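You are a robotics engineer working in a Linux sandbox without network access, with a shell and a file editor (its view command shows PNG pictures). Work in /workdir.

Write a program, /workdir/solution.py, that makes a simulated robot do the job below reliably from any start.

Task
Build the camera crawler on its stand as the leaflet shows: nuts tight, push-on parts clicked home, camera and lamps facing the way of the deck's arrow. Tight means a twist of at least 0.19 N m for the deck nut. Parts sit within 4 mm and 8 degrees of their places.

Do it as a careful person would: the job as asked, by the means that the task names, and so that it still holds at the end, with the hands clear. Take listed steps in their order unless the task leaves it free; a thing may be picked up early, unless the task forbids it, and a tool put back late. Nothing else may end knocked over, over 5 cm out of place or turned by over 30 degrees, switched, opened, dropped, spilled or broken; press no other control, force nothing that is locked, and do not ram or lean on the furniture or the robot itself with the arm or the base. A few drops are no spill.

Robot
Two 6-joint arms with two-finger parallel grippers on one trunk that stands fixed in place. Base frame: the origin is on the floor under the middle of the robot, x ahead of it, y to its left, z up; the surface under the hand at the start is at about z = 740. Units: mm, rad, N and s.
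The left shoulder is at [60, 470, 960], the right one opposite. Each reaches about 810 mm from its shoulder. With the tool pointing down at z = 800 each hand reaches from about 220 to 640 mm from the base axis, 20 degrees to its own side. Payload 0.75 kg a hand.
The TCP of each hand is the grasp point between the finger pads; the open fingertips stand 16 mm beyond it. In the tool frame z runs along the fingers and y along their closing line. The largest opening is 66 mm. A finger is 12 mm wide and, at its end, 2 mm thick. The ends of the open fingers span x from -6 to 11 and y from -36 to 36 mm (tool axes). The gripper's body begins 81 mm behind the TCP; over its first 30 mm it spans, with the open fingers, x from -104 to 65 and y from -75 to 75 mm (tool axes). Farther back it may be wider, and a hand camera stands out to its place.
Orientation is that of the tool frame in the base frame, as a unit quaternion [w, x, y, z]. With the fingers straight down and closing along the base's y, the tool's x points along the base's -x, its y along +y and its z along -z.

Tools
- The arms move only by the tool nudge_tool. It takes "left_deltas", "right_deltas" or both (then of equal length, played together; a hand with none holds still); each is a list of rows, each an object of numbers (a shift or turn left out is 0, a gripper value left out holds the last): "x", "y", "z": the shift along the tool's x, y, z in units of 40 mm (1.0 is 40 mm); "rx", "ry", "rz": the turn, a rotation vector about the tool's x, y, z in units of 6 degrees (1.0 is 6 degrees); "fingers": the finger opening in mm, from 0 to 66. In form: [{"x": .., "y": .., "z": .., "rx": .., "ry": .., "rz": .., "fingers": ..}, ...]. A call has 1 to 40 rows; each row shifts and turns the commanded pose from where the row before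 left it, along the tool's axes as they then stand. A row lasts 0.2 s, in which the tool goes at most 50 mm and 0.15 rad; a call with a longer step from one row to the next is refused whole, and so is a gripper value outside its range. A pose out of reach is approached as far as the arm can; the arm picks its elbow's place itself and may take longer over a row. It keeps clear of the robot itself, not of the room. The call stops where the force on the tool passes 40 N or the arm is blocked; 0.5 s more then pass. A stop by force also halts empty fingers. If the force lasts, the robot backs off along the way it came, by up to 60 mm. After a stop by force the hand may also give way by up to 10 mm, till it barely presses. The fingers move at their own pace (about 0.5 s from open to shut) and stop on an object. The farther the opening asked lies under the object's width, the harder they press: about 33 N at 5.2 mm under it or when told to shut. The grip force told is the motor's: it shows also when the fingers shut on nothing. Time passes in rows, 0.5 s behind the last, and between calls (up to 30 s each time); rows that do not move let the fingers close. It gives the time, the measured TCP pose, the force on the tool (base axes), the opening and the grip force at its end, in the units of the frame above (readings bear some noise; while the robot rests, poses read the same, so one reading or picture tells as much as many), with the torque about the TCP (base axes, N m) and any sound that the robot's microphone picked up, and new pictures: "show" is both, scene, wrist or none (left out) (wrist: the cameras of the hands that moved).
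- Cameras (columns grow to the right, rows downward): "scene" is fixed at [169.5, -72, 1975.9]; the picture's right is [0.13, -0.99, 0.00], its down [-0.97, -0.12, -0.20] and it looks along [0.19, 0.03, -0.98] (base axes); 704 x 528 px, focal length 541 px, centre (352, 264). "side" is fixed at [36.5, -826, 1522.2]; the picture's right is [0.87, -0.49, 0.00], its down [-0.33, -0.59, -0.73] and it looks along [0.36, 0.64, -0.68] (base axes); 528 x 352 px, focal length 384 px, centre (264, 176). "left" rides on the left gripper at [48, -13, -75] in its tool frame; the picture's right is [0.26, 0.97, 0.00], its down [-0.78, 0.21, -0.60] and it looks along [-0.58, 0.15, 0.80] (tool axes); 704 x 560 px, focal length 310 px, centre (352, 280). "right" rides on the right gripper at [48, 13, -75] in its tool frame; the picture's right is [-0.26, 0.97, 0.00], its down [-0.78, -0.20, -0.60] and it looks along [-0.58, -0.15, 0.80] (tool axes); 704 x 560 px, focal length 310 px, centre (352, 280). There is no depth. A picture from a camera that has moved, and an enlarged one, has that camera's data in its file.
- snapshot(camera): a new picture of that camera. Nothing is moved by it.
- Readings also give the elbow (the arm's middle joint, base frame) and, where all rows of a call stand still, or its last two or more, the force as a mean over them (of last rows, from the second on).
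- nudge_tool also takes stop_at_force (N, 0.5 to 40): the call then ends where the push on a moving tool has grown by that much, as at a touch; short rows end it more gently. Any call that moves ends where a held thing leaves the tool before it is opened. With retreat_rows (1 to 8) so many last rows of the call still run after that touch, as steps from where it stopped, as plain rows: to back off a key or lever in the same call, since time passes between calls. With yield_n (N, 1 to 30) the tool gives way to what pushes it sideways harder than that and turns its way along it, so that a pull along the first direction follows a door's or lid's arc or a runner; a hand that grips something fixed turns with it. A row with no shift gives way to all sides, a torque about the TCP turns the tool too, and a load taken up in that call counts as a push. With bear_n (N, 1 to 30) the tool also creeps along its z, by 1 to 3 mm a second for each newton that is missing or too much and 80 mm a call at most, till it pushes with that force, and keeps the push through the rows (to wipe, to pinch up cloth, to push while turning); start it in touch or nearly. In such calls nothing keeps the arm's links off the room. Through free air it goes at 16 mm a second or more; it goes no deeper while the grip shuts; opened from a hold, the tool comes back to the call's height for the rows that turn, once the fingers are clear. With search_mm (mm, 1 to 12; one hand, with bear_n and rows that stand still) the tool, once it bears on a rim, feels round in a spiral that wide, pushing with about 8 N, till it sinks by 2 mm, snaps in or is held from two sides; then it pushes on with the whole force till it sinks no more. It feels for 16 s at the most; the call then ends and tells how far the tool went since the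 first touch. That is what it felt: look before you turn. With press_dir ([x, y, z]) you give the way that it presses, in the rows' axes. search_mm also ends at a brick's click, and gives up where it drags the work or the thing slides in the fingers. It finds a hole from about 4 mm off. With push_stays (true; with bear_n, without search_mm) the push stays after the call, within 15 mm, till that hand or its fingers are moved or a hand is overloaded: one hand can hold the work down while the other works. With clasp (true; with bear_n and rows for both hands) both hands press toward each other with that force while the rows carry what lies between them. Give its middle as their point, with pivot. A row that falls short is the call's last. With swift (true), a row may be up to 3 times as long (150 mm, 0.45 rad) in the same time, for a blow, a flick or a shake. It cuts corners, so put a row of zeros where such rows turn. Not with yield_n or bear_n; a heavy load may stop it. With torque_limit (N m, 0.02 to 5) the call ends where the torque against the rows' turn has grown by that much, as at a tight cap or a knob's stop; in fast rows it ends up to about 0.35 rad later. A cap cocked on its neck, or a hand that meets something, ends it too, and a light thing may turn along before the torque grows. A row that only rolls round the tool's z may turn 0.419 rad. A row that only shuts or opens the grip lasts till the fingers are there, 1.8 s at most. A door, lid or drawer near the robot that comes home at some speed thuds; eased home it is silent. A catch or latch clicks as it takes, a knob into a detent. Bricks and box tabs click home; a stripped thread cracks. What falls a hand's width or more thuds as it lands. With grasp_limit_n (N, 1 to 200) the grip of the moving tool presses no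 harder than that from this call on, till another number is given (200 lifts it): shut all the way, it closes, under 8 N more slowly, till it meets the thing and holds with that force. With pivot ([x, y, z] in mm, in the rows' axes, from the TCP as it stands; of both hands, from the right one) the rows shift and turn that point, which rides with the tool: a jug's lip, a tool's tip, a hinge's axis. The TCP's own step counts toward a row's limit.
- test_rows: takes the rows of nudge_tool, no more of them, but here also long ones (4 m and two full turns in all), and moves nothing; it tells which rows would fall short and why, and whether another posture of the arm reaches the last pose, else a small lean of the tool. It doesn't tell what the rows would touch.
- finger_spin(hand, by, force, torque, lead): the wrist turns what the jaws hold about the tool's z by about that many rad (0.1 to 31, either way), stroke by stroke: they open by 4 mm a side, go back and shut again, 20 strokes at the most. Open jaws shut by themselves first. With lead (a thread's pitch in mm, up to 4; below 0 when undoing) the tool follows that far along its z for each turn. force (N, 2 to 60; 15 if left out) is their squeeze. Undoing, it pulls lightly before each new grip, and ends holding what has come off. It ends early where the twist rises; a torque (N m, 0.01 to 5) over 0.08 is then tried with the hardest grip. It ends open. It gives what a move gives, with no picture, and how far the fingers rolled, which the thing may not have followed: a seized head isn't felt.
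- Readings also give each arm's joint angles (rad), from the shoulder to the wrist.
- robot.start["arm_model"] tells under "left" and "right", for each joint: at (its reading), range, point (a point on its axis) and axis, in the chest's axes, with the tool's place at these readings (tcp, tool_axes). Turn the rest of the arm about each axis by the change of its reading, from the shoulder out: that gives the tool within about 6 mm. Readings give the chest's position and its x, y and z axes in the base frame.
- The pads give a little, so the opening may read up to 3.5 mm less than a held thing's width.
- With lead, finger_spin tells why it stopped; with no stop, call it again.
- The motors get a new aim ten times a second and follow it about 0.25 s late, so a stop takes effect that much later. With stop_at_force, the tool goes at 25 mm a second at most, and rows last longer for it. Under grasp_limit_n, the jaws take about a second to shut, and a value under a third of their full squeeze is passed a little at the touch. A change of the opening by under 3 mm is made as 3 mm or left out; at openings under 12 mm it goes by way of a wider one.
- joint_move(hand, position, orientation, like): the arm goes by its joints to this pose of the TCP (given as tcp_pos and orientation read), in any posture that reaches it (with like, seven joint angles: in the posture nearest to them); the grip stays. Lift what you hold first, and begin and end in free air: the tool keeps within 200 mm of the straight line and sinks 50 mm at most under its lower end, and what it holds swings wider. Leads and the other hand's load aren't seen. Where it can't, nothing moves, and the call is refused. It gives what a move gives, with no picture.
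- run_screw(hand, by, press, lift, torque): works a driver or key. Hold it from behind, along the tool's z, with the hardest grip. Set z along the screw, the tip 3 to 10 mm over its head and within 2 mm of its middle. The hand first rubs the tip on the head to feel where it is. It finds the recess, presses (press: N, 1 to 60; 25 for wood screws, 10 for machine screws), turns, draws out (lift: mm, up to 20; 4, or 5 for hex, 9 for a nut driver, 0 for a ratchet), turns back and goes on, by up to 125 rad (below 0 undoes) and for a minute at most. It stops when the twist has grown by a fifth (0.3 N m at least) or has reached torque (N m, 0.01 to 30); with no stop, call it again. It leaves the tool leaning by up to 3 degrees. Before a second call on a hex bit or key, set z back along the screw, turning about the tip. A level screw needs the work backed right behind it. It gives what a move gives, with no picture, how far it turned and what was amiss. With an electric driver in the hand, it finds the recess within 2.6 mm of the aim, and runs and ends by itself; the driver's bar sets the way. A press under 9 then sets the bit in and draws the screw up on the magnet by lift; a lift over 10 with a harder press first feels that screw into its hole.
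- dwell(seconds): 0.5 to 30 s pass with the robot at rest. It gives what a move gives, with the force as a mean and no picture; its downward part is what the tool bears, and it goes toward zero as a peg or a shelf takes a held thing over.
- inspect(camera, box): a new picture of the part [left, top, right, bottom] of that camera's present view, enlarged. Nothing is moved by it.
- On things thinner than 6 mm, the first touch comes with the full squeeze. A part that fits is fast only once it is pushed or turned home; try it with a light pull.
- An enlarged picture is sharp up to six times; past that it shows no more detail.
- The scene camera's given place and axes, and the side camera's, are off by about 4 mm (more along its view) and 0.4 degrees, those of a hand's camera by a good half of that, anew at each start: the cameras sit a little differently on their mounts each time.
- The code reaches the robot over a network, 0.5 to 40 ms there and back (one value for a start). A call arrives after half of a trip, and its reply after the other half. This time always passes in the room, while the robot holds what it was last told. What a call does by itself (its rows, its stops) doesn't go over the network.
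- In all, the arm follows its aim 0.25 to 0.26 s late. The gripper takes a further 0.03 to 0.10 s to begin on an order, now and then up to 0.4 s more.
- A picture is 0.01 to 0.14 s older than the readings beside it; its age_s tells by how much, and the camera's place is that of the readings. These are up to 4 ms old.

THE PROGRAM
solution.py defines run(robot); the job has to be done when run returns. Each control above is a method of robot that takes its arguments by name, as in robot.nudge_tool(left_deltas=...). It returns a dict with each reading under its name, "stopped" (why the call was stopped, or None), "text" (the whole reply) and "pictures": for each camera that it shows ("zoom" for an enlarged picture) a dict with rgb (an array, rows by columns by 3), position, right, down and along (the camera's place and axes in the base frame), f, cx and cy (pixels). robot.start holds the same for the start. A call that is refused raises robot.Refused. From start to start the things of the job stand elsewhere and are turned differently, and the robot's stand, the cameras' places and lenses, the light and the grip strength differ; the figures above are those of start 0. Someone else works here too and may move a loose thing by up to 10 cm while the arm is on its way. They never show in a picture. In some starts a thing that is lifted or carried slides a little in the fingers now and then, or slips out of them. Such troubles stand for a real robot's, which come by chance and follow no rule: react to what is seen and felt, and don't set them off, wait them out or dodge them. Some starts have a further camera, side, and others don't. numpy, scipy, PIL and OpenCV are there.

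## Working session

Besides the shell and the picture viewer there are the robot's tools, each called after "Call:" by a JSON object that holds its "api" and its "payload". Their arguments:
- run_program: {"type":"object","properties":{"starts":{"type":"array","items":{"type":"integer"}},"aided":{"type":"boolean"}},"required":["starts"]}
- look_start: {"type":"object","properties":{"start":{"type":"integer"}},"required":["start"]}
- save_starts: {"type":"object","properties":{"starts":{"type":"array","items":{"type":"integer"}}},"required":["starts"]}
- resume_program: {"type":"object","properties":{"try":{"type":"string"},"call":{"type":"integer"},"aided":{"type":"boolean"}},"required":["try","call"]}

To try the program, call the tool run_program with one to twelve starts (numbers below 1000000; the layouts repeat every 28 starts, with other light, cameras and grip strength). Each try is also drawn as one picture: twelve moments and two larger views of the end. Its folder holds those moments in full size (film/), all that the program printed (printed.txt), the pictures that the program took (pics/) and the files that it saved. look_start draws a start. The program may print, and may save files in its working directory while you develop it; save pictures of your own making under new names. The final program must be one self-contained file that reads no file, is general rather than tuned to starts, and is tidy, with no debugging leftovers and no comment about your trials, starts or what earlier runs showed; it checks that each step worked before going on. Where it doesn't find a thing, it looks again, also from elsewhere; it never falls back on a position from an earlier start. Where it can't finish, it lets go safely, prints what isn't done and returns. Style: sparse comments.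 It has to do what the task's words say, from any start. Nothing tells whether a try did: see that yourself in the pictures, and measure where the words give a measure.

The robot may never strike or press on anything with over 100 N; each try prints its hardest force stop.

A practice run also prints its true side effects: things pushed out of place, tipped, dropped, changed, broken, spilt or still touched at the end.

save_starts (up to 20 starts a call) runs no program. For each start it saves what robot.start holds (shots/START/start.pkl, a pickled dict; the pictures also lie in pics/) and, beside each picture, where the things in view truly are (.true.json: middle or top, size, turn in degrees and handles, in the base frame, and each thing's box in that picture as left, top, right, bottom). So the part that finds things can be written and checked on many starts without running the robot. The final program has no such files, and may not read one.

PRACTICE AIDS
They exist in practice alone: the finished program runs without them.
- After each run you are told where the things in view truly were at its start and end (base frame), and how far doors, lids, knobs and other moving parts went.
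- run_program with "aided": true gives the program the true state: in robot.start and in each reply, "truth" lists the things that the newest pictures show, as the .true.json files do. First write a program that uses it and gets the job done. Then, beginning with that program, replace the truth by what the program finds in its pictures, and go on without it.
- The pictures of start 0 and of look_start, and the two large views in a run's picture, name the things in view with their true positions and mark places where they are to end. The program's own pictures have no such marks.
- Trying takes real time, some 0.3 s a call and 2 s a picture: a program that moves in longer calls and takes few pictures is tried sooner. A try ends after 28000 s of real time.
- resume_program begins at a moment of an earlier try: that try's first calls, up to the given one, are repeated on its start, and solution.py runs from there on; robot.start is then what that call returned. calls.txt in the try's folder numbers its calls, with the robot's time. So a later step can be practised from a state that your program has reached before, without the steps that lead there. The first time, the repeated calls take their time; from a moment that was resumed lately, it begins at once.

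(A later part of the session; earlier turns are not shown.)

```bash
cd /workdir/dev; cat p6_find.py p3_kin.py; cat dev.py; cat t21.py
```

```text
# ---------------------------------------------------------------- finding things

AREA_LO, AREA_HI = np.array([190, -720]), np.array([900, 940])
TRUNK_FRONT, TRUNK_TOP = 174, 900
HUE = np.array([0.1, 0.17, 0.15, 0.09, 0.05, 0.13, 0.055, 0.05, 0.09, 0.04, 0.07])
LIGHT = np.array([(70, 190), (35, 140), (45, 200), (50, 170), (45, 135), (60, 185), (75, 195), (32, 105), (8, 66),
                  (178, 255), (60, 255)])


def relief(shape, T):
    """The corner cell and the heights of the shape's top on a 1 mm grid."""
    corners = apply(T, shape.corners.reshape(-1, 3))
    lo, hi = np.floor(corners.min(0)[:2]).astype(int), np.ceil(corners.max(0)[:2]).astype(int) + 1
    heights = np.full(hi - lo, TABLE, np.float32)
    for s, box_corners in zip(shape.solids, corners.reshape(-1, 8, 3)):
        a, b = np.floor(box_corners.min(0)[:2]).astype(int), np.ceil(box_corners.max(0)[:2]).astype(int) + 1
        x, y = np.mgrid[a[0]:b[0], a[1]:b[1]]
        eye, down = apply(inv(T), np.stack([x, y, np.full(x.shape, 2000)], -1)), -T[2, :3]
        slope = s.planes[:, :3] @ down + 1e-9
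        t = -(eye @ s.planes[:, :3].T + s.planes[:, 3]) / slope
        enter, leave = t[..., slope < 0].max(-1, initial=0), t[..., slope > 0].min(-1, initial=1e6)
        if s.axis:
            w = unit(s.axis[1] - s.axis[0])
            o, e = np.cross(eye - s.axis[0], w), np.cross(down, w) + 1e-6
            disc = (o @ e) ** 2 - e @ e * ((o * o).sum(-1) - s.radius ** 2)
            root = np.sqrt(np.maximum(disc, 0))
            enter, leave = np.maximum(enter, (-o @ e - root) / (e @ e)), np.minimum(leave, (root - o @ e) / (e @ e))
        patch = heights[a[0] - lo[0]:b[0] - lo[0], a[1] - lo[1]:b[1] - lo[1]]
        np.maximum(patch, np.where(enter < leave, 2000 - enter, 0), out=patch)
    return lo, heights


class Terrain:
    """The heights of things on the table, on a 1 mm grid."""

    def __init__(self, things):
        self.heights = np.full(AREA_HI - AREA_LO, TABLE, np.float32)
        self.wider = {0: self.heights}
        for thing in things:
            if thing.relief is None or not np.allclose(thing.relief[0], thing.T, atol=2e-3):
                thing.relief = thing.T, *relief(thing.shape, thing.T)
            corner, heights = thing.relief[1] - AREA_LO, thing.relief[2]
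            a, b = np.maximum(corner, 0), np.minimum(corner + heights.shape, self.heights.shape)
            if (b > a).all():
                patch, (i, j), (k, m) = self.heights[a[0]:b[0], a[1]:b[1]], a - corner, b - corner
                np.maximum(patch, heights[i:k, j:m], out=patch)

    def under(self, points, margin=0):
        if margin not in self.wider:
            disc = cv2.getStructuringElement(cv2.MORPH_ELLIPSE, (2 * margin + 1,) * 2)
            self.wider[margin] = cv2.dilate(self.heights, disc)
        return lookup(self.wider[margin], points)

    def room(self, points, margin=0):
        """How high the lowest of the points stands over what lies within the margin of it, be that the robot's trunk."""
        return (points[..., 2] - np.where(points[..., 0] < TRUNK_FRONT + margin / 2, TRUNK_TOP, self.under(points, margin))).min(-1)


def lookup(grid, points):
    cell = np.clip((points[..., :2] - AREA_LO + 0.5).astype(int), 0, np.array(grid.shape) - 1)
    return grid[cell[..., 0], cell[..., 1]]


def settled(kind, T, terrain, eye):
    """The resting pose next to T, on the line of sight from eye; None where the thing isn't lying on level ground."""
    up = min((rest[2, :3] @ S[:3, :3].T for rest in kind.rests for S in kind.twins), key=lambda u: -u @ T[2, :3])
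    if angle(up, T[2, :3]) > 14:
        return None
    middle = apply(T, kind.shape.middle)
    T = frame(middle, align(T[:3, :3] @ up, EZ)) @ frame(-middle) @ T
    points = apply(T, kind.shape.skin)
    low = points[:, 2].min()
    level = np.median(terrain.under(points[points[:, 2] < low + 1]))
    T = frame((middle - eye) * (level - low) / (middle - eye)[2]) @ T
    points = apply(T, kind.shape.skin)
    flat = np.ptp(terrain.under(points[points[:, 2] < level + 1], 2)) < 1 and terrain.room(points) > -0.5
    return T if flat and abs(level - low) < 14 else None


def paint_odds(rgb):
    """For each pixel, the log odds of each paint against the bare ground, and how much it looks like the table."""
    rgb = rgb.astype(np.float32)
    hue, light = tint(rgb), np.log(rgb.mean(-1) + 1)

    def like(centre, width, lo, hi, glare=0.0):
        centre = centre * np.clip(hue @ centre / (centre @ centre), 1 - glare, 1)[..., None]
        off = ((hue - centre) ** 2).sum(-1) / width ** 2 + (light - np.clip(light, np.log(lo), np.log(hi))) ** 2 / 0.01
        return (1 + off / 6) ** -4

    table = like(tint(TABLE_GREY), 0.035, 112, 176)
    likes = [like(TINTS[p], HUE[p], *LIGHT[p], 0.35 * (p <= GREEN)) for p in range(len(HUE))]
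    ground = table + likes[WOOD] + 0.25 * like(tint(TABLE_GREY), 0.04, 80, 120)
    odds = [np.log((a + 0.04) / ((table if p == WOOD else ground) + 0.04)) for p, a in enumerate(likes)]
    odds[METAL] = np.maximum(odds[METAL], 0.2)
    return np.clip(np.dstack(odds), -2, 2.5).astype(np.float32), table


def marked(view, kind, T, others=()):
    """From -1 to 1: whether the kind's mark shows where this pose puts it; 0 where the view can't tell."""
    if kind not in MARKS:
        return 0.0
    normal, inside, beside, _ = MARKS[kind]
    facing = unit(apply(inv(T), view.T[:3, 3]) - inside.mean(0)) @ normal
    colours = []
    for points in (inside, beside):
        c = apply(inv(view.T) @ T, points + normal)
        seen = view.shows(apply(T, points), 2) & (cast([(kind.shape, T), *others], view.T, c / c[:, 2:])[0] > c[:, 2] - 2)
        if facing < 0.12 or seen.mean() < 0.3:
            return 0.0
        colours.append(view.sample(view.pixels(apply(T, points[seen]))).mean(0) + 15)
    contrast = np.log(colours[0][0] / colours[1][0]) * (1 if kind in (BATTERY, RECEIVER) else -1)
    if kind is LAMP:
        contrast = 1.5 * (0.38 - tint(colours[0])[1])
    return float(np.clip(contrast / 0.16 - 1, -1, 1) * min(1, facing / 0.35))


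def lookalikes(kind, T):
    return [T] + [T @ S for S in (MARKS[kind].lookalikes if kind in MARKS else ())]


class Thing:
    """Something on the table; votes gather the evidence for each of its lookalike poses."""

    def __init__(self, kind, T):
        self.kind, self.shape, self.T, self.relief = kind, kind.shape, T, None
        self.votes = np.zeros(len(lookalikes(kind, T)))

    @property
    def middle(self):
        return apply(self.T, self.shape.middle)

    @property
    def sure(self):
        return self.votes[0] > self.votes[1:].max(initial=-9) + 0.75

    def vote(self, view, others=()):
        poses = lookalikes(self.kind, self.T)
        if len(poses) > 1:
            weight = min(1.0, 0.4 / view.grain(self.middle))
            self.votes += [weight * marked(view, self.kind, T, others) for T in poses]
            best = int(self.votes.argmax())
            self.T, self.votes = poses[best], np.roll(self.votes, -best)


Find = namedtuple("Find", "merit T")


class Finder:
    """Finds things in a white-balanced view, given those that are known already."""

    def __init__(self, view, known):
        self.view, self.known = view, []
        self.small = view.shrunk(1.8 / view.grain(view.on_level(view.size / 2, TABLE)))
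        self.odds, table = paint_odds(self.small.rgb)
        v, u = np.indices(table.shape) + 0.5
        ground = self.small.on_level(np.dstack([u, v]), TABLE)[..., :2]
        self.bare = ((table > 0.12) & ((ground > AREA_LO) & (ground < AREA_HI)).all(-1)).astype(np.uint8)
        labels, stats = cv2.connectedComponentsWithStats(cv2.morphologyEx(self.bare, cv2.MORPH_OPEN, np.ones((5, 5))))[1:3]
        large = (stats[:, 4] > 0.15 * stats[1:, 4].max(initial=1))[labels] & (labels > 0)
        self.top = np.zeros_like(self.bare)
        if large.any():
            cv2.fillConvexPoly(self.top, cv2.convexHull(cv2.findNonZero(large.astype(np.uint8))), 1)
        self.open = cv2.dilate(self.top, np.ones((25, 25))) > 0
        self.rims = cv2.erode(self.top, np.ones((5, 5))) == 0
        self.odds[self.rims] *= np.where(np.arange(len(HUE)) < WOOD, 0.5, 0).astype(np.float32)
        blue = cv2.morphologyEx((self.odds[..., BLUE] > np.where(self.rims, 0.8, 1.6)).astype(np.uint8), cv2.MORPH_CLOSE, np.ones((7, 7)))
        for contour in cv2.findContours(blue, cv2.RETR_EXTERNAL, cv2.CHAIN_APPROX_SIMPLE)[0]:
            if cv2.contourArea(contour) * 1.8 ** 2 > 6500:
                cloth = cv2.dilate(cv2.fillConvexPoly(0 * blue, cv2.convexHull(contour), 1), np.ones((7, 7))) > 0
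                self.open[cloth] = self.top[cloth] = 0
        for thing in known:
            self.accept(thing)

    def ground(self):
        """Where the bare table and what stands on it are, on the terrain's grid."""
        x, y = np.mgrid[AREA_LO[0]:AREA_HI[0], AREA_LO[1]:AREA_HI[1]]
        uv = self.small.pixels(np.dstack([x, y, np.full(x.shape, TABLE)])).astype(np.float32)
        return cv2.remap(self.top, uv, None, cv2.INTER_NEAREST)

    def accept(self, thing):
        self.known.append(thing)
        covered = (self.small.render([(thing.shape, thing.T)]) != ANY).astype(np.uint8)
        if thing.kind in (RACK, BOARD):
            self.odds[covered > 0, WOOD] = 0
            line = outline(self.small, thing.shape, thing.T)
            u, v = self.small.pixels(apply(thing.T, line.points)).astype(int).T
            covered[:] = 0
            covered[v, u] = 1
        else:
            self.open &= cv2.dilate(covered, np.ones((21, 21) if thing.kind is LEAFLET else (3, 3))) == 0
        self.rims |= cv2.dilate(covered, np.ones((5, 5))) > 0

    def seeds(self, kind, most):
        """The likeliest pixels for that kind, by its key paint or else by contrast."""
        grey = np.log(self.small.rgb.mean(2, dtype=np.float32) + 10)
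        if kind is NUT:
            signal = np.abs(grey - cv2.GaussianBlur(grey, (0, 0), 3)) * ~self.rims
        else:
            signal = np.maximum(self.odds[..., kind.key], 0)
        size = {WHEEL: 7, CAMERA: 5, BAR: 3, ANTENNA: 3}.get(kind, kind.shape.reach / 6)
        signal = cv2.GaussianBlur(signal * self.open, (0, 0), size)
        found, first = [], signal.max()
        while len(found) < most and signal.max() > 0.25 * first:
            found.append(cv2.minMaxLoc(signal)[3])
            cv2.circle(signal, found[-1], int(3.2 * size), 0, -1)
        return np.array(found).reshape(-1, 2) + 0.5

    def support(self, kind, T):
        """From 0 to 1: how well the paints are where this pose puts them."""
        paints = self.small.render([(kind.shape, T)])
        v, u = np.nonzero(paints != ANY)
        return float((self.odds[v, u, paints[v, u]] * self.open[v, u]).sum()) * self.small.grain(T[:3, 3]) ** 2

    def guesses(self, kind, seed):
        """Poses near the seed, best first, from matching the kind's silhouettes in paint."""
        reach, middle = kind.shape.reach, self.small.on_level(seed, TABLE + 15)
        k = max(1, round(min(reach / 16, 9) / self.small.grain(middle)))
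        r = int(1.15 * reach / self.small.grain(middle) / k) + 1
        paints = np.unique(kind.shape.paint)
        corner = seed.astype(int) - 2 * r * k
        v, u = (np.clip(corner[i] + np.arange(4 * r * k), 0, self.small.size[i] - 1) for i in (1, 0))
        window = self.odds[np.ix_(v, u, paints)] * self.open[np.ix_(v, u)][..., None]
        window = window.reshape(4 * r, k, 4 * r, k, -1).mean((1, 3))
        lens = View(np.zeros((2 * r, 2 * r, 3)), self.small.f / k, *((self.small.centre - corner) / k - r), self.small.T)
        yaws = range(-24, 25, 6) if kind in FIXTURES else range(0, 360, 15)
        found = []
        for n, rest in enumerate(kind.rests):
            ground = self.small.on_level(seed, TABLE + 4 + apply(rest, kind.shape.middle)[2]) * (1, 1, 0) + (0, 0, TABLE + 4)
            tried = []
            for yaw in yaws:
                T = frame(ground) @ turn(EZ, yaw) @ rest
                if tried and (np.abs((T @ kind.twins)[:, None, :3, :3] - tried).max((2, 3)) < 0.02).any():
                    continue
                tried.append(T[:3, :3])
                mask = (lens.render([(kind.shape, T)])[..., None] == paints).astype(np.float32)
                _, best, _, at = cv2.minMaxLoc(cv2.matchTemplate(window, mask, cv2.TM_CCORR))
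                c = apply(T, kind.shape.middle)
                found.append(Find(best * (1 - 0.01 * n), frame(lens.on_level(lens.pixels(c) + at - r, c[2]) - c) @ T))
        return sorted(found, key=lambda f: -f.merit)

    def lay(self, kind, T, terrain):
        """The pose slid along the line of sight till it lies on the terrain."""
        for _ in range(2):
            sight, points = apply(T, kind.shape.middle) - self.view.T[:3, 3], apply(T, kind.shape.skin)
            sunk = np.sort(terrain.under(points) - points[:, 2])[-4] if kind not in FIXTURES else TABLE - T[2, 3]
            T = frame(sight * sunk / sight[2]) @ T
        return T

    def refine(self, kind, T, mm):
        others = [(t.shape, t.T) for t in self.known if t.kind not in FIXTURES and norm(t.middle - T[:3, 3]) < 250]
        flat = kind in (*FIXTURES, STAND)
        prior = spread((15, 15, 0.1), (0.05, 0.05, 8)) if flat else spread((10, 10, 2), 3 if kind is NUT else 9)
        return seek(self.view.shrunk(kind.shape.reach / 150 / self.view.grain(T[:3, 3])), kind.shape, T, prior, others, mm,
                    (-5, 0, 5) if kind in (STAND, CHASSIS, DECK) else (0,))

    def shortlist(self, kind, count, thorough):
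        """Rough poses that are worth fitting."""
        if kind is NUT:
            places = [frame(self.small.on_level(seed, TABLE + 20) - (0, 0, 20)) for seed in self.seeds(kind, count + 4)]
            ways = [kind.rests[0], kind.rests[2]] + [S @ kind.rests[1] for S in spins(20) if thorough]
            return [T @ way for T in places for way in ways]
        seeds = self.seeds(kind, count + (kind is RACK if kind in FIXTURES else 3 + 3 * thorough))
        if kind is RACK:
            seeds = sorted(seeds, key=lambda seed: self.small.on_level(seed, TABLE)[1])[:1]
        pools = [self.guesses(kind, seed) for seed in seeds]
        poses = []
        for pool in pools:
            picked = []
            for merit, T in pool:
                if merit < max(0.75 * pool[0].merit, 0.35 * max(p[0].merit for p in pools)) or len(picked) > len(kind.rests):
                    break
                if all(norm(gap(kind.twin_near(T, S), S) * (1, 1, 1, 50, 50, 50)) > 20 for S in picked):
                    picked.append(T)
            poses += picked
        return poses

    def take(self, kind, count, poses, mm, lenient=False):
        """Fit the poses and accept up to count of them."""
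        pool, things = [], []
        for T in poses:
            F = self.refine(kind, T, mm)
            least = (0.12 if kind in FIXTURES else 0.58 if kind is NUT else 0.3) * (0.7 if lenient else 1)
            if F.score > least:
                merit = (F.score - 0.8 * least) * F.count * (1 if kind is NUT else self.support(kind, F.T))
                pool += [Find(merit * (1 + 0.45 * marked(self.view, kind, S)), S) for S in lookalikes(kind, F.T)]
        for merit, T in sorted(pool, key=lambda f: -f.merit):
            thing = Thing(kind, T)
            uv = self.small.pixels(apply(T, kind.shape.skin)).clip(0, self.small.size - 1).astype(int)
            if len(things) < count and merit > 0.3 * max(f.merit for f in pool) > 0 and (kind in FIXTURES or self.open[uv[:, 1], uv[:, 0]].mean() > 0.5):
                things.append(thing)
                self.accept(thing)
        return things

    def find(self, kind, count):
        """Up to count new things of that kind."""
        fixtures = [t for t in self.known if t.kind in FIXTURES]
        places = [t.T @ T for t in fixtures if t.kind is RACK for T in RACK_PLACES.get(kind, ())]
        places = [T for T in places if all(t.kind is not kind or norm(t.T[:3, 3] - T[:3, 3]) > 15 for t in self.known)]
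        things = self.take(kind, count, places, 5)
        terrain = Terrain(fixtures)
        for thorough in (False, False, True):
            if len(things) < count:
                poses = [self.lay(kind, T, terrain) for T in self.shortlist(kind, count - len(things), thorough)]
                things += self.take(kind, count - len(things), poses, 10 + kind.shape.reach / 15, thorough)
        for thing in things if kind not in FIXTURES else ():
            T = settled(kind, thing.T, terrain, self.view.T[:3, 3])
            thing.T = thing.T if T is None else T
        return things


# ---------------------------------------------------------------- kinematics

SIDES = {"left": 1, "right": -1}
UPPER, ELBOW_BEND, FOREARM, HAND = 305.85, 0.19595, 300.0, 199.7
LOWEST = np.array([-3.05, -1.81, 0.035, -3.05, -1.83, -3.05])
HIGHEST = np.array([3.05, 1.22, 3.1, 3.05, 2.19, 3.05])


def shoulder(side):
    return np.array([60.0, 470.0 * SIDES[side], 960.0])


def chain(side, q):
    """The tool's pose and each joint's point and axis; all joints count as the right arm's do."""
    R1 = rot(EZ * q[0])
    elbow = shoulder(side) + R1 @ rot(EY * (q[1] + ELBOW_BEND))[:, 2] * UPPER
    R3 = R1 @ rot(EY * (q[1] + q[2]))
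    wrist = elbow + R3[:, 2] * FOREARM
    R5 = R3 @ rot(EZ * q[3]) @ rot(EY * q[4])
    points = np.array([shoulder(side), shoulder(side), elbow, wrist, wrist, wrist])
    axes = np.array([EZ, R1[:, 1], R1[:, 1], R3[:, 2], R5[:, 1], R5[:, 2]])
    return frame(wrist + R5[:, 2] * HAND, R5 @ rot(EZ * q[5])), points, axes


def forward(side, q):
    return chain(side, q)[0]


def jacobian(side, q):
    T, points, axes = chain(side, q)
    return np.c_[np.cross(axes, T[:3, 3] - points), axes].T


def inverse(side, T):
    """Joint angles, elbow up and wrist bent down, for one pose or a stack of them; nan out of reach."""
    w = T[..., :3, 3] - HAND * T[..., :3, 2] - shoulder(side)
    flat, d = np.hypot(w[..., 0], w[..., 1]), np.linalg.norm(w, axis=-1)
    c = (d ** 2 - UPPER ** 2 - FOREARM ** 2) / (2 * UPPER * FOREARM)
    bend = np.arccos(np.where(np.abs(c) < 1, c, np.nan))
    q0 = np.arctan2(w[..., 1], w[..., 0])
    q1 = np.arctan2(flat, w[..., 2]) - np.arctan2(FOREARM * np.sin(bend), UPPER + FOREARM * np.cos(bend)) - ELBOW_BEND
    q2 = bend + ELBOW_BEND
    s0, c0, s, c = np.sin(q0), np.cos(q0), np.sin(q1 + q2), np.cos(q1 + q2)
    back = np.stack([np.stack(r, -1) for r in ((c0 * c, s0 * c, -s), (-s0, c0, 0 * s), (c0 * s, s0 * s, c))], -2)
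    W = back @ T[..., :3, :3]
    return np.stack([q0, q1, q2, np.arctan2(W[..., 1, 2], W[..., 0, 2]), np.arccos(np.clip(W[..., 2, 2], -1, 1)),
                     np.arctan2(W[..., 2, 1], -W[..., 2, 0])], -1)


def row_between(A, B):
    step = inv(A) @ B
    return dict(zip(("x", "y", "z", "rx", "ry", "rz"), map(float, np.r_[step[:3, 3] / 40, rotvec(step) / (6 * DEG)])))


# ---------------------------------------------------------------- dev harness
import pickle, time, traceback, os, json
np.set_printoptions(precision=2, suppress=True, linewidth=220)
class Counted:
    def __init__(s, robot, n=0): s.truth = None; s.r, s.n, s.start, s.Refused, s.clock = robot, n, robot.start, robot.Refused, 0
    def __getattr__(s, name):
        def call(**kw):
            s.n += 1; r = getattr(s.r, name)(**kw); s.clock = r.get("clock", s.clock); s.truth = r.get("truth") or s.truth
            odd = [l for l in r["text"].split("\n") if l and not l.startswith(("left_", "right_", "chest", "clock", "stops so far", "picture", "Picture", "truth")) and "joints allow" not in l]
            if odd and name not in ("inspect", "snapshot"): say("TEXT", name, " | ".join(odd).replace("(the readings are from after the stop)", "").replace("; the commanded pose is now the measured one", " CMD=MEAS")[:600])
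            return r
        return call
R = None; LOG = open("log.txt", "w", buffering=1); T0 = time.time(); FITS = open("fits.pkl", "wb")
def say(*a): print(f"[{R.n}]", *[f"{x:.2f}" if isinstance(x, (float, np.floating)) else x for x in a], file=LOG)
def mmdeg(g): return np.r_[g[:3], g[3:] / DEG].round(1)
class Pk(pickle.Pickler):
    def persistent_id(s, o):
        if o is R: return ("robot", 0)
        if isinstance(o, Kind): return ("kind", KINDS.index(o))
        if isinstance(o, Shape): return ("shape", [k.shape for k in KINDS].index(o)) if any(k.shape is o for k in KINDS) else ("finger", round(2 * np.abs(o.lo[0][1] + 0.5)) if False else round(2 * (-o.hi[0][1] + 0.5)))
        if isinstance(o, type) and o.__name__ in ("Thing", "Seat", "Arm", "Job", "View", "Fit"): return ("cls", o.__name__)
class Un(pickle.Unpickler):
    def persistent_load(s, p):
        a, b = p
        return R if a == "robot" else KINDS[b] if a == "kind" else KINDS[b].shape if a == "shape" else finger_shape(b) if a == "finger" else globals()[b]
def trace(what, *a):
    if what == "nudge":
        arm = a[0]; say("  nudge", arm.side[0], a[1], a[2] or "", arm.pose[:3, 3].round(1), "F", arm.force, "w", arm.width, "bias", (arm.bias * 1e3).round(0)) if VERBOSE else None
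    elif what == "fit":
        tag, view, thing, found = a[:4]
        say("fit", tag, thing.kind.name, found.score, round(found.count), mmdeg(a[4] if len(a) > 4 else gap(thing.T, found.T)), "at", found.T[:3, 3].round(1), thing.votes.round(1) if len(thing.votes) > 1 else "")
        Pk(FITS).dump(dict(n=R.n, tag=tag, kind=thing.kind, before=thing.T, found=found, T=view.T, f=view.f, centre=view.centre, others=JOB.around(view, thing if thing is not JOB.station else JOB.stand),
                           jpg=cv2.imencode(".jpg", view.rgb if view.rgb.shape[1] < 800 else view.rgb[:8, :8], [1, 95])[1])); FITS.flush()
    elif what == "checkpoint":
        for t in a[0].loose + a[0].seats: t.relief = None
        with open(f"ck{R.n}.pkl", "wb") as f: Pk(f).dump(a[0])
        say("CHECKPOINT", sum(s.filled for s in a[0].seats), f"clock {R.clock:.1f} real {time.time() - T0:.0f} cpu {time.process_time():.0f}")
    elif what == "survey": say("survey", [(t.kind.name[:4], t.middle.round().tolist()) for t in a[1].loose])
    elif what == "reach": say("  reach", a[0], mmdeg(a[1])) if VERBOSE else None
    elif what == "lower": say("  lower", a[0], mmdeg(a[1]), a[2])
    elif what == "drag": say("  drag", mmdeg(a[0]), *a[1:])
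    elif what == "pinch": say("pinch", a[0], a[1], mmdeg(a[2]))
    elif what == "hover": a[0].hover = a[1:3]; trace("checkpoint", a[0])
    elif what == "truth":
        if "truth" in R.start:
            t = R.snapshot(camera="scene").get("truth", [])
            t = t["things"] if isinstance(t, dict) else t
            say("truth", [(x["name"].split()[-1], *x["centre"][:2], x["yaw"], x["tilt"], x["foot_top_z"]) for x in t if "centre" in x and (norm(np.array(x["centre"])[:2] - a[0].middle[:2]) < 12 and x["name"] in NAME and NAME[x["name"]] is a[0].kind or "chassis" in x["name"] or "stand" in x["name"])], "model", a[0].middle.round(1), round(heading(a[0].T)))
    elif what == "relative":
        if R.truth:
            t = R.truth["things"] if isinstance(R.truth, dict) else R.truth
            near = lambda thing: min([np.array(x["centre"]) - thing.middle for x in t if NAME.get(x["name"]) is thing.kind], key=norm, default=None)
            e1, e2 = near(a[0]), near(a[1].base)
            if e1 is not None and e2 is not None: say("RELERR", a[0].kind.name, (e1 - e2).round(1), "tool", ((e1 - e2) @ next(x for x in JOB.arms if x.load).pose[:3, :3]).round(1), "base", e2.round(1))
    elif what == "station": say("station", a[0][:2, 3], heading(a[0]), a[1], a[2])
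    else: say(what, *a)
NAME={'work stand':STAND,'crawler chassis':CHASSIS,'crawler deck':DECK,'drive wheel unit':WHEEL,'battery pack':BATTERY,'crawler bumper':BUMPER,'radio receiver':RECEIVER,'mast camera':CAMERA,'deck nut':NUT,'roll bar':BAR}
VERBOSE = False; RESUME = None; EXPERIMENT = None
def run(robot):
    global R, JOB
    global RESUME
    if RESUME and not RESUME[1]:
        cks = [(abs(float(l.split("clock ")[1].split()[0]) - robot.start["clock"]), int(l[1:l.index("]")])) for l in open(f"/workdir/runs/{RESUME[0]}/log.txt") if "CHECKPOINT" in l]
        RESUME = RESUME[0], min(cks)[1]
    R = Counted(robot, RESUME[1] if RESUME else 0)
    try:
        JOB = Un(open(f"/workdir/runs/{RESUME[0]}/ck{RESUME[1]}.pkl", "rb")).load() if RESUME else Job(R)
        for a in JOB.arms: a.adrift = getattr(a, 'adrift', False)
        if RESUME and RESUME[0] < '034' and JOB.station:
            old = [s.filled for s in JOB.seats]; T = JOB.station.T; JOB.plan_for(frame((*T[:2, 3], TABLE)) @ turn(EZ, heading(T)))
            for s, f in zip(JOB.seats, old): s.filled = s.done = f
            for a in JOB.arms: a.snapped = False
        (EXPERIMENT or Job.build)(JOB)
    except Exception:
        say(traceback.format_exc()); print(traceback.format_exc()[-600:])
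    print("calls", R.n, f"real {time.time() - T0:.0f} cpu {time.process_time():.0f}", "filled", sum(s.filled for s in JOB.seats))
from lib import *
def tl(T): return angle(T[:3,2],-EZ)
def rest_of(t): return int(np.argmax([max((r[2,:3]@S[:3,:3].T)@t.T[2,:3] for S in t.kind.twins) for r in t.kind.rests]))
for s in map(int,sys.argv[1:]):
    t0=time.time(); b=Bench([A('left'),A('right')]); b.ground=np.load(f'/tmp/ground{s}.npy')
    b.loose=found(s)
    st,b.tow=best_station(b.arms,b.loose,b.stand,b.ground); b.plan_for(st); t1=time.time()
    out=[f'{s}: {b.stand.T[:2,3].round()} {heading(b.stand.T):.0f} -> {st[:2,3].round()} {heading(st):.0f} ({t1-t0:.0f}s)']
    def leg(t,r): return f"{t.kind.name[:3]}{r.pick.arm.side[0].upper()}{tl(r.pick.tool):.0f}/{tl(r.put.tool):.0f}{'' if r.direct else '*'}"
    n=0
    for _ in range(3):
      for p in b.in_the_way():
        r=b.route(p,[x for x in b.seats if x.kind is p.kind],(1,2,3))
        if r is None: out.append('NOCLEAR '+p.kind.name); continue
        out.append(leg(p,r)); p.T=r.put.part@inv(r.pick.part)@p.T; n+=1
    b.stand.T=st; b.tow=None; out.append('|')
    for kind in dict.fromkeys(x.kind for x in b.seats):
        for _ in range(12):
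            seats=[x for x in b.seats if x.kind is kind and not x.filled]
            if not seats: break
            for rel in ((0,),(0,1,2)):
                rs=[(b.route(t,seats,rel),t) for t in b.parts if t.kind is kind]; rs=[x for x in rs if x[0] and (len(rel)>1 or x[0].cost<RELAY+1)]
                if rs: break
            if not rs:
                t=[t for t in b.parts if t.kind is kind]
                if t:
                    t=t[0]; st_=ways_to_take(b.arms,t,Terrain(b.things(t))).least(); g=Options(b.arms,kind,[x.entry for x in seats],b.at_step(seats[0].step,t),True).least()
                    out.append(f'NOROUTE({kind.name} {t.middle.round()} r{rest_of(t)} take {st_:.0f} put {g:.0f} aside {b.aside(t).least():.0f})'); b.loose.remove(t)
                else: out.append('MISSING '+kind.name)
                seats[0].filled=True; continue
            r,t=min(rs,key=lambda x:x[0].cost); out.append(leg(t,r)); n+=1
            if r.direct: seats[r.put.place].filled=True; b.loose.remove(t)
            else: t.T=r.put.part@inv(r.pick.part)@t.T
    print(' '.join(out),f'| {n} legs {time.time()-t1:.0f}s',flush=True)
```

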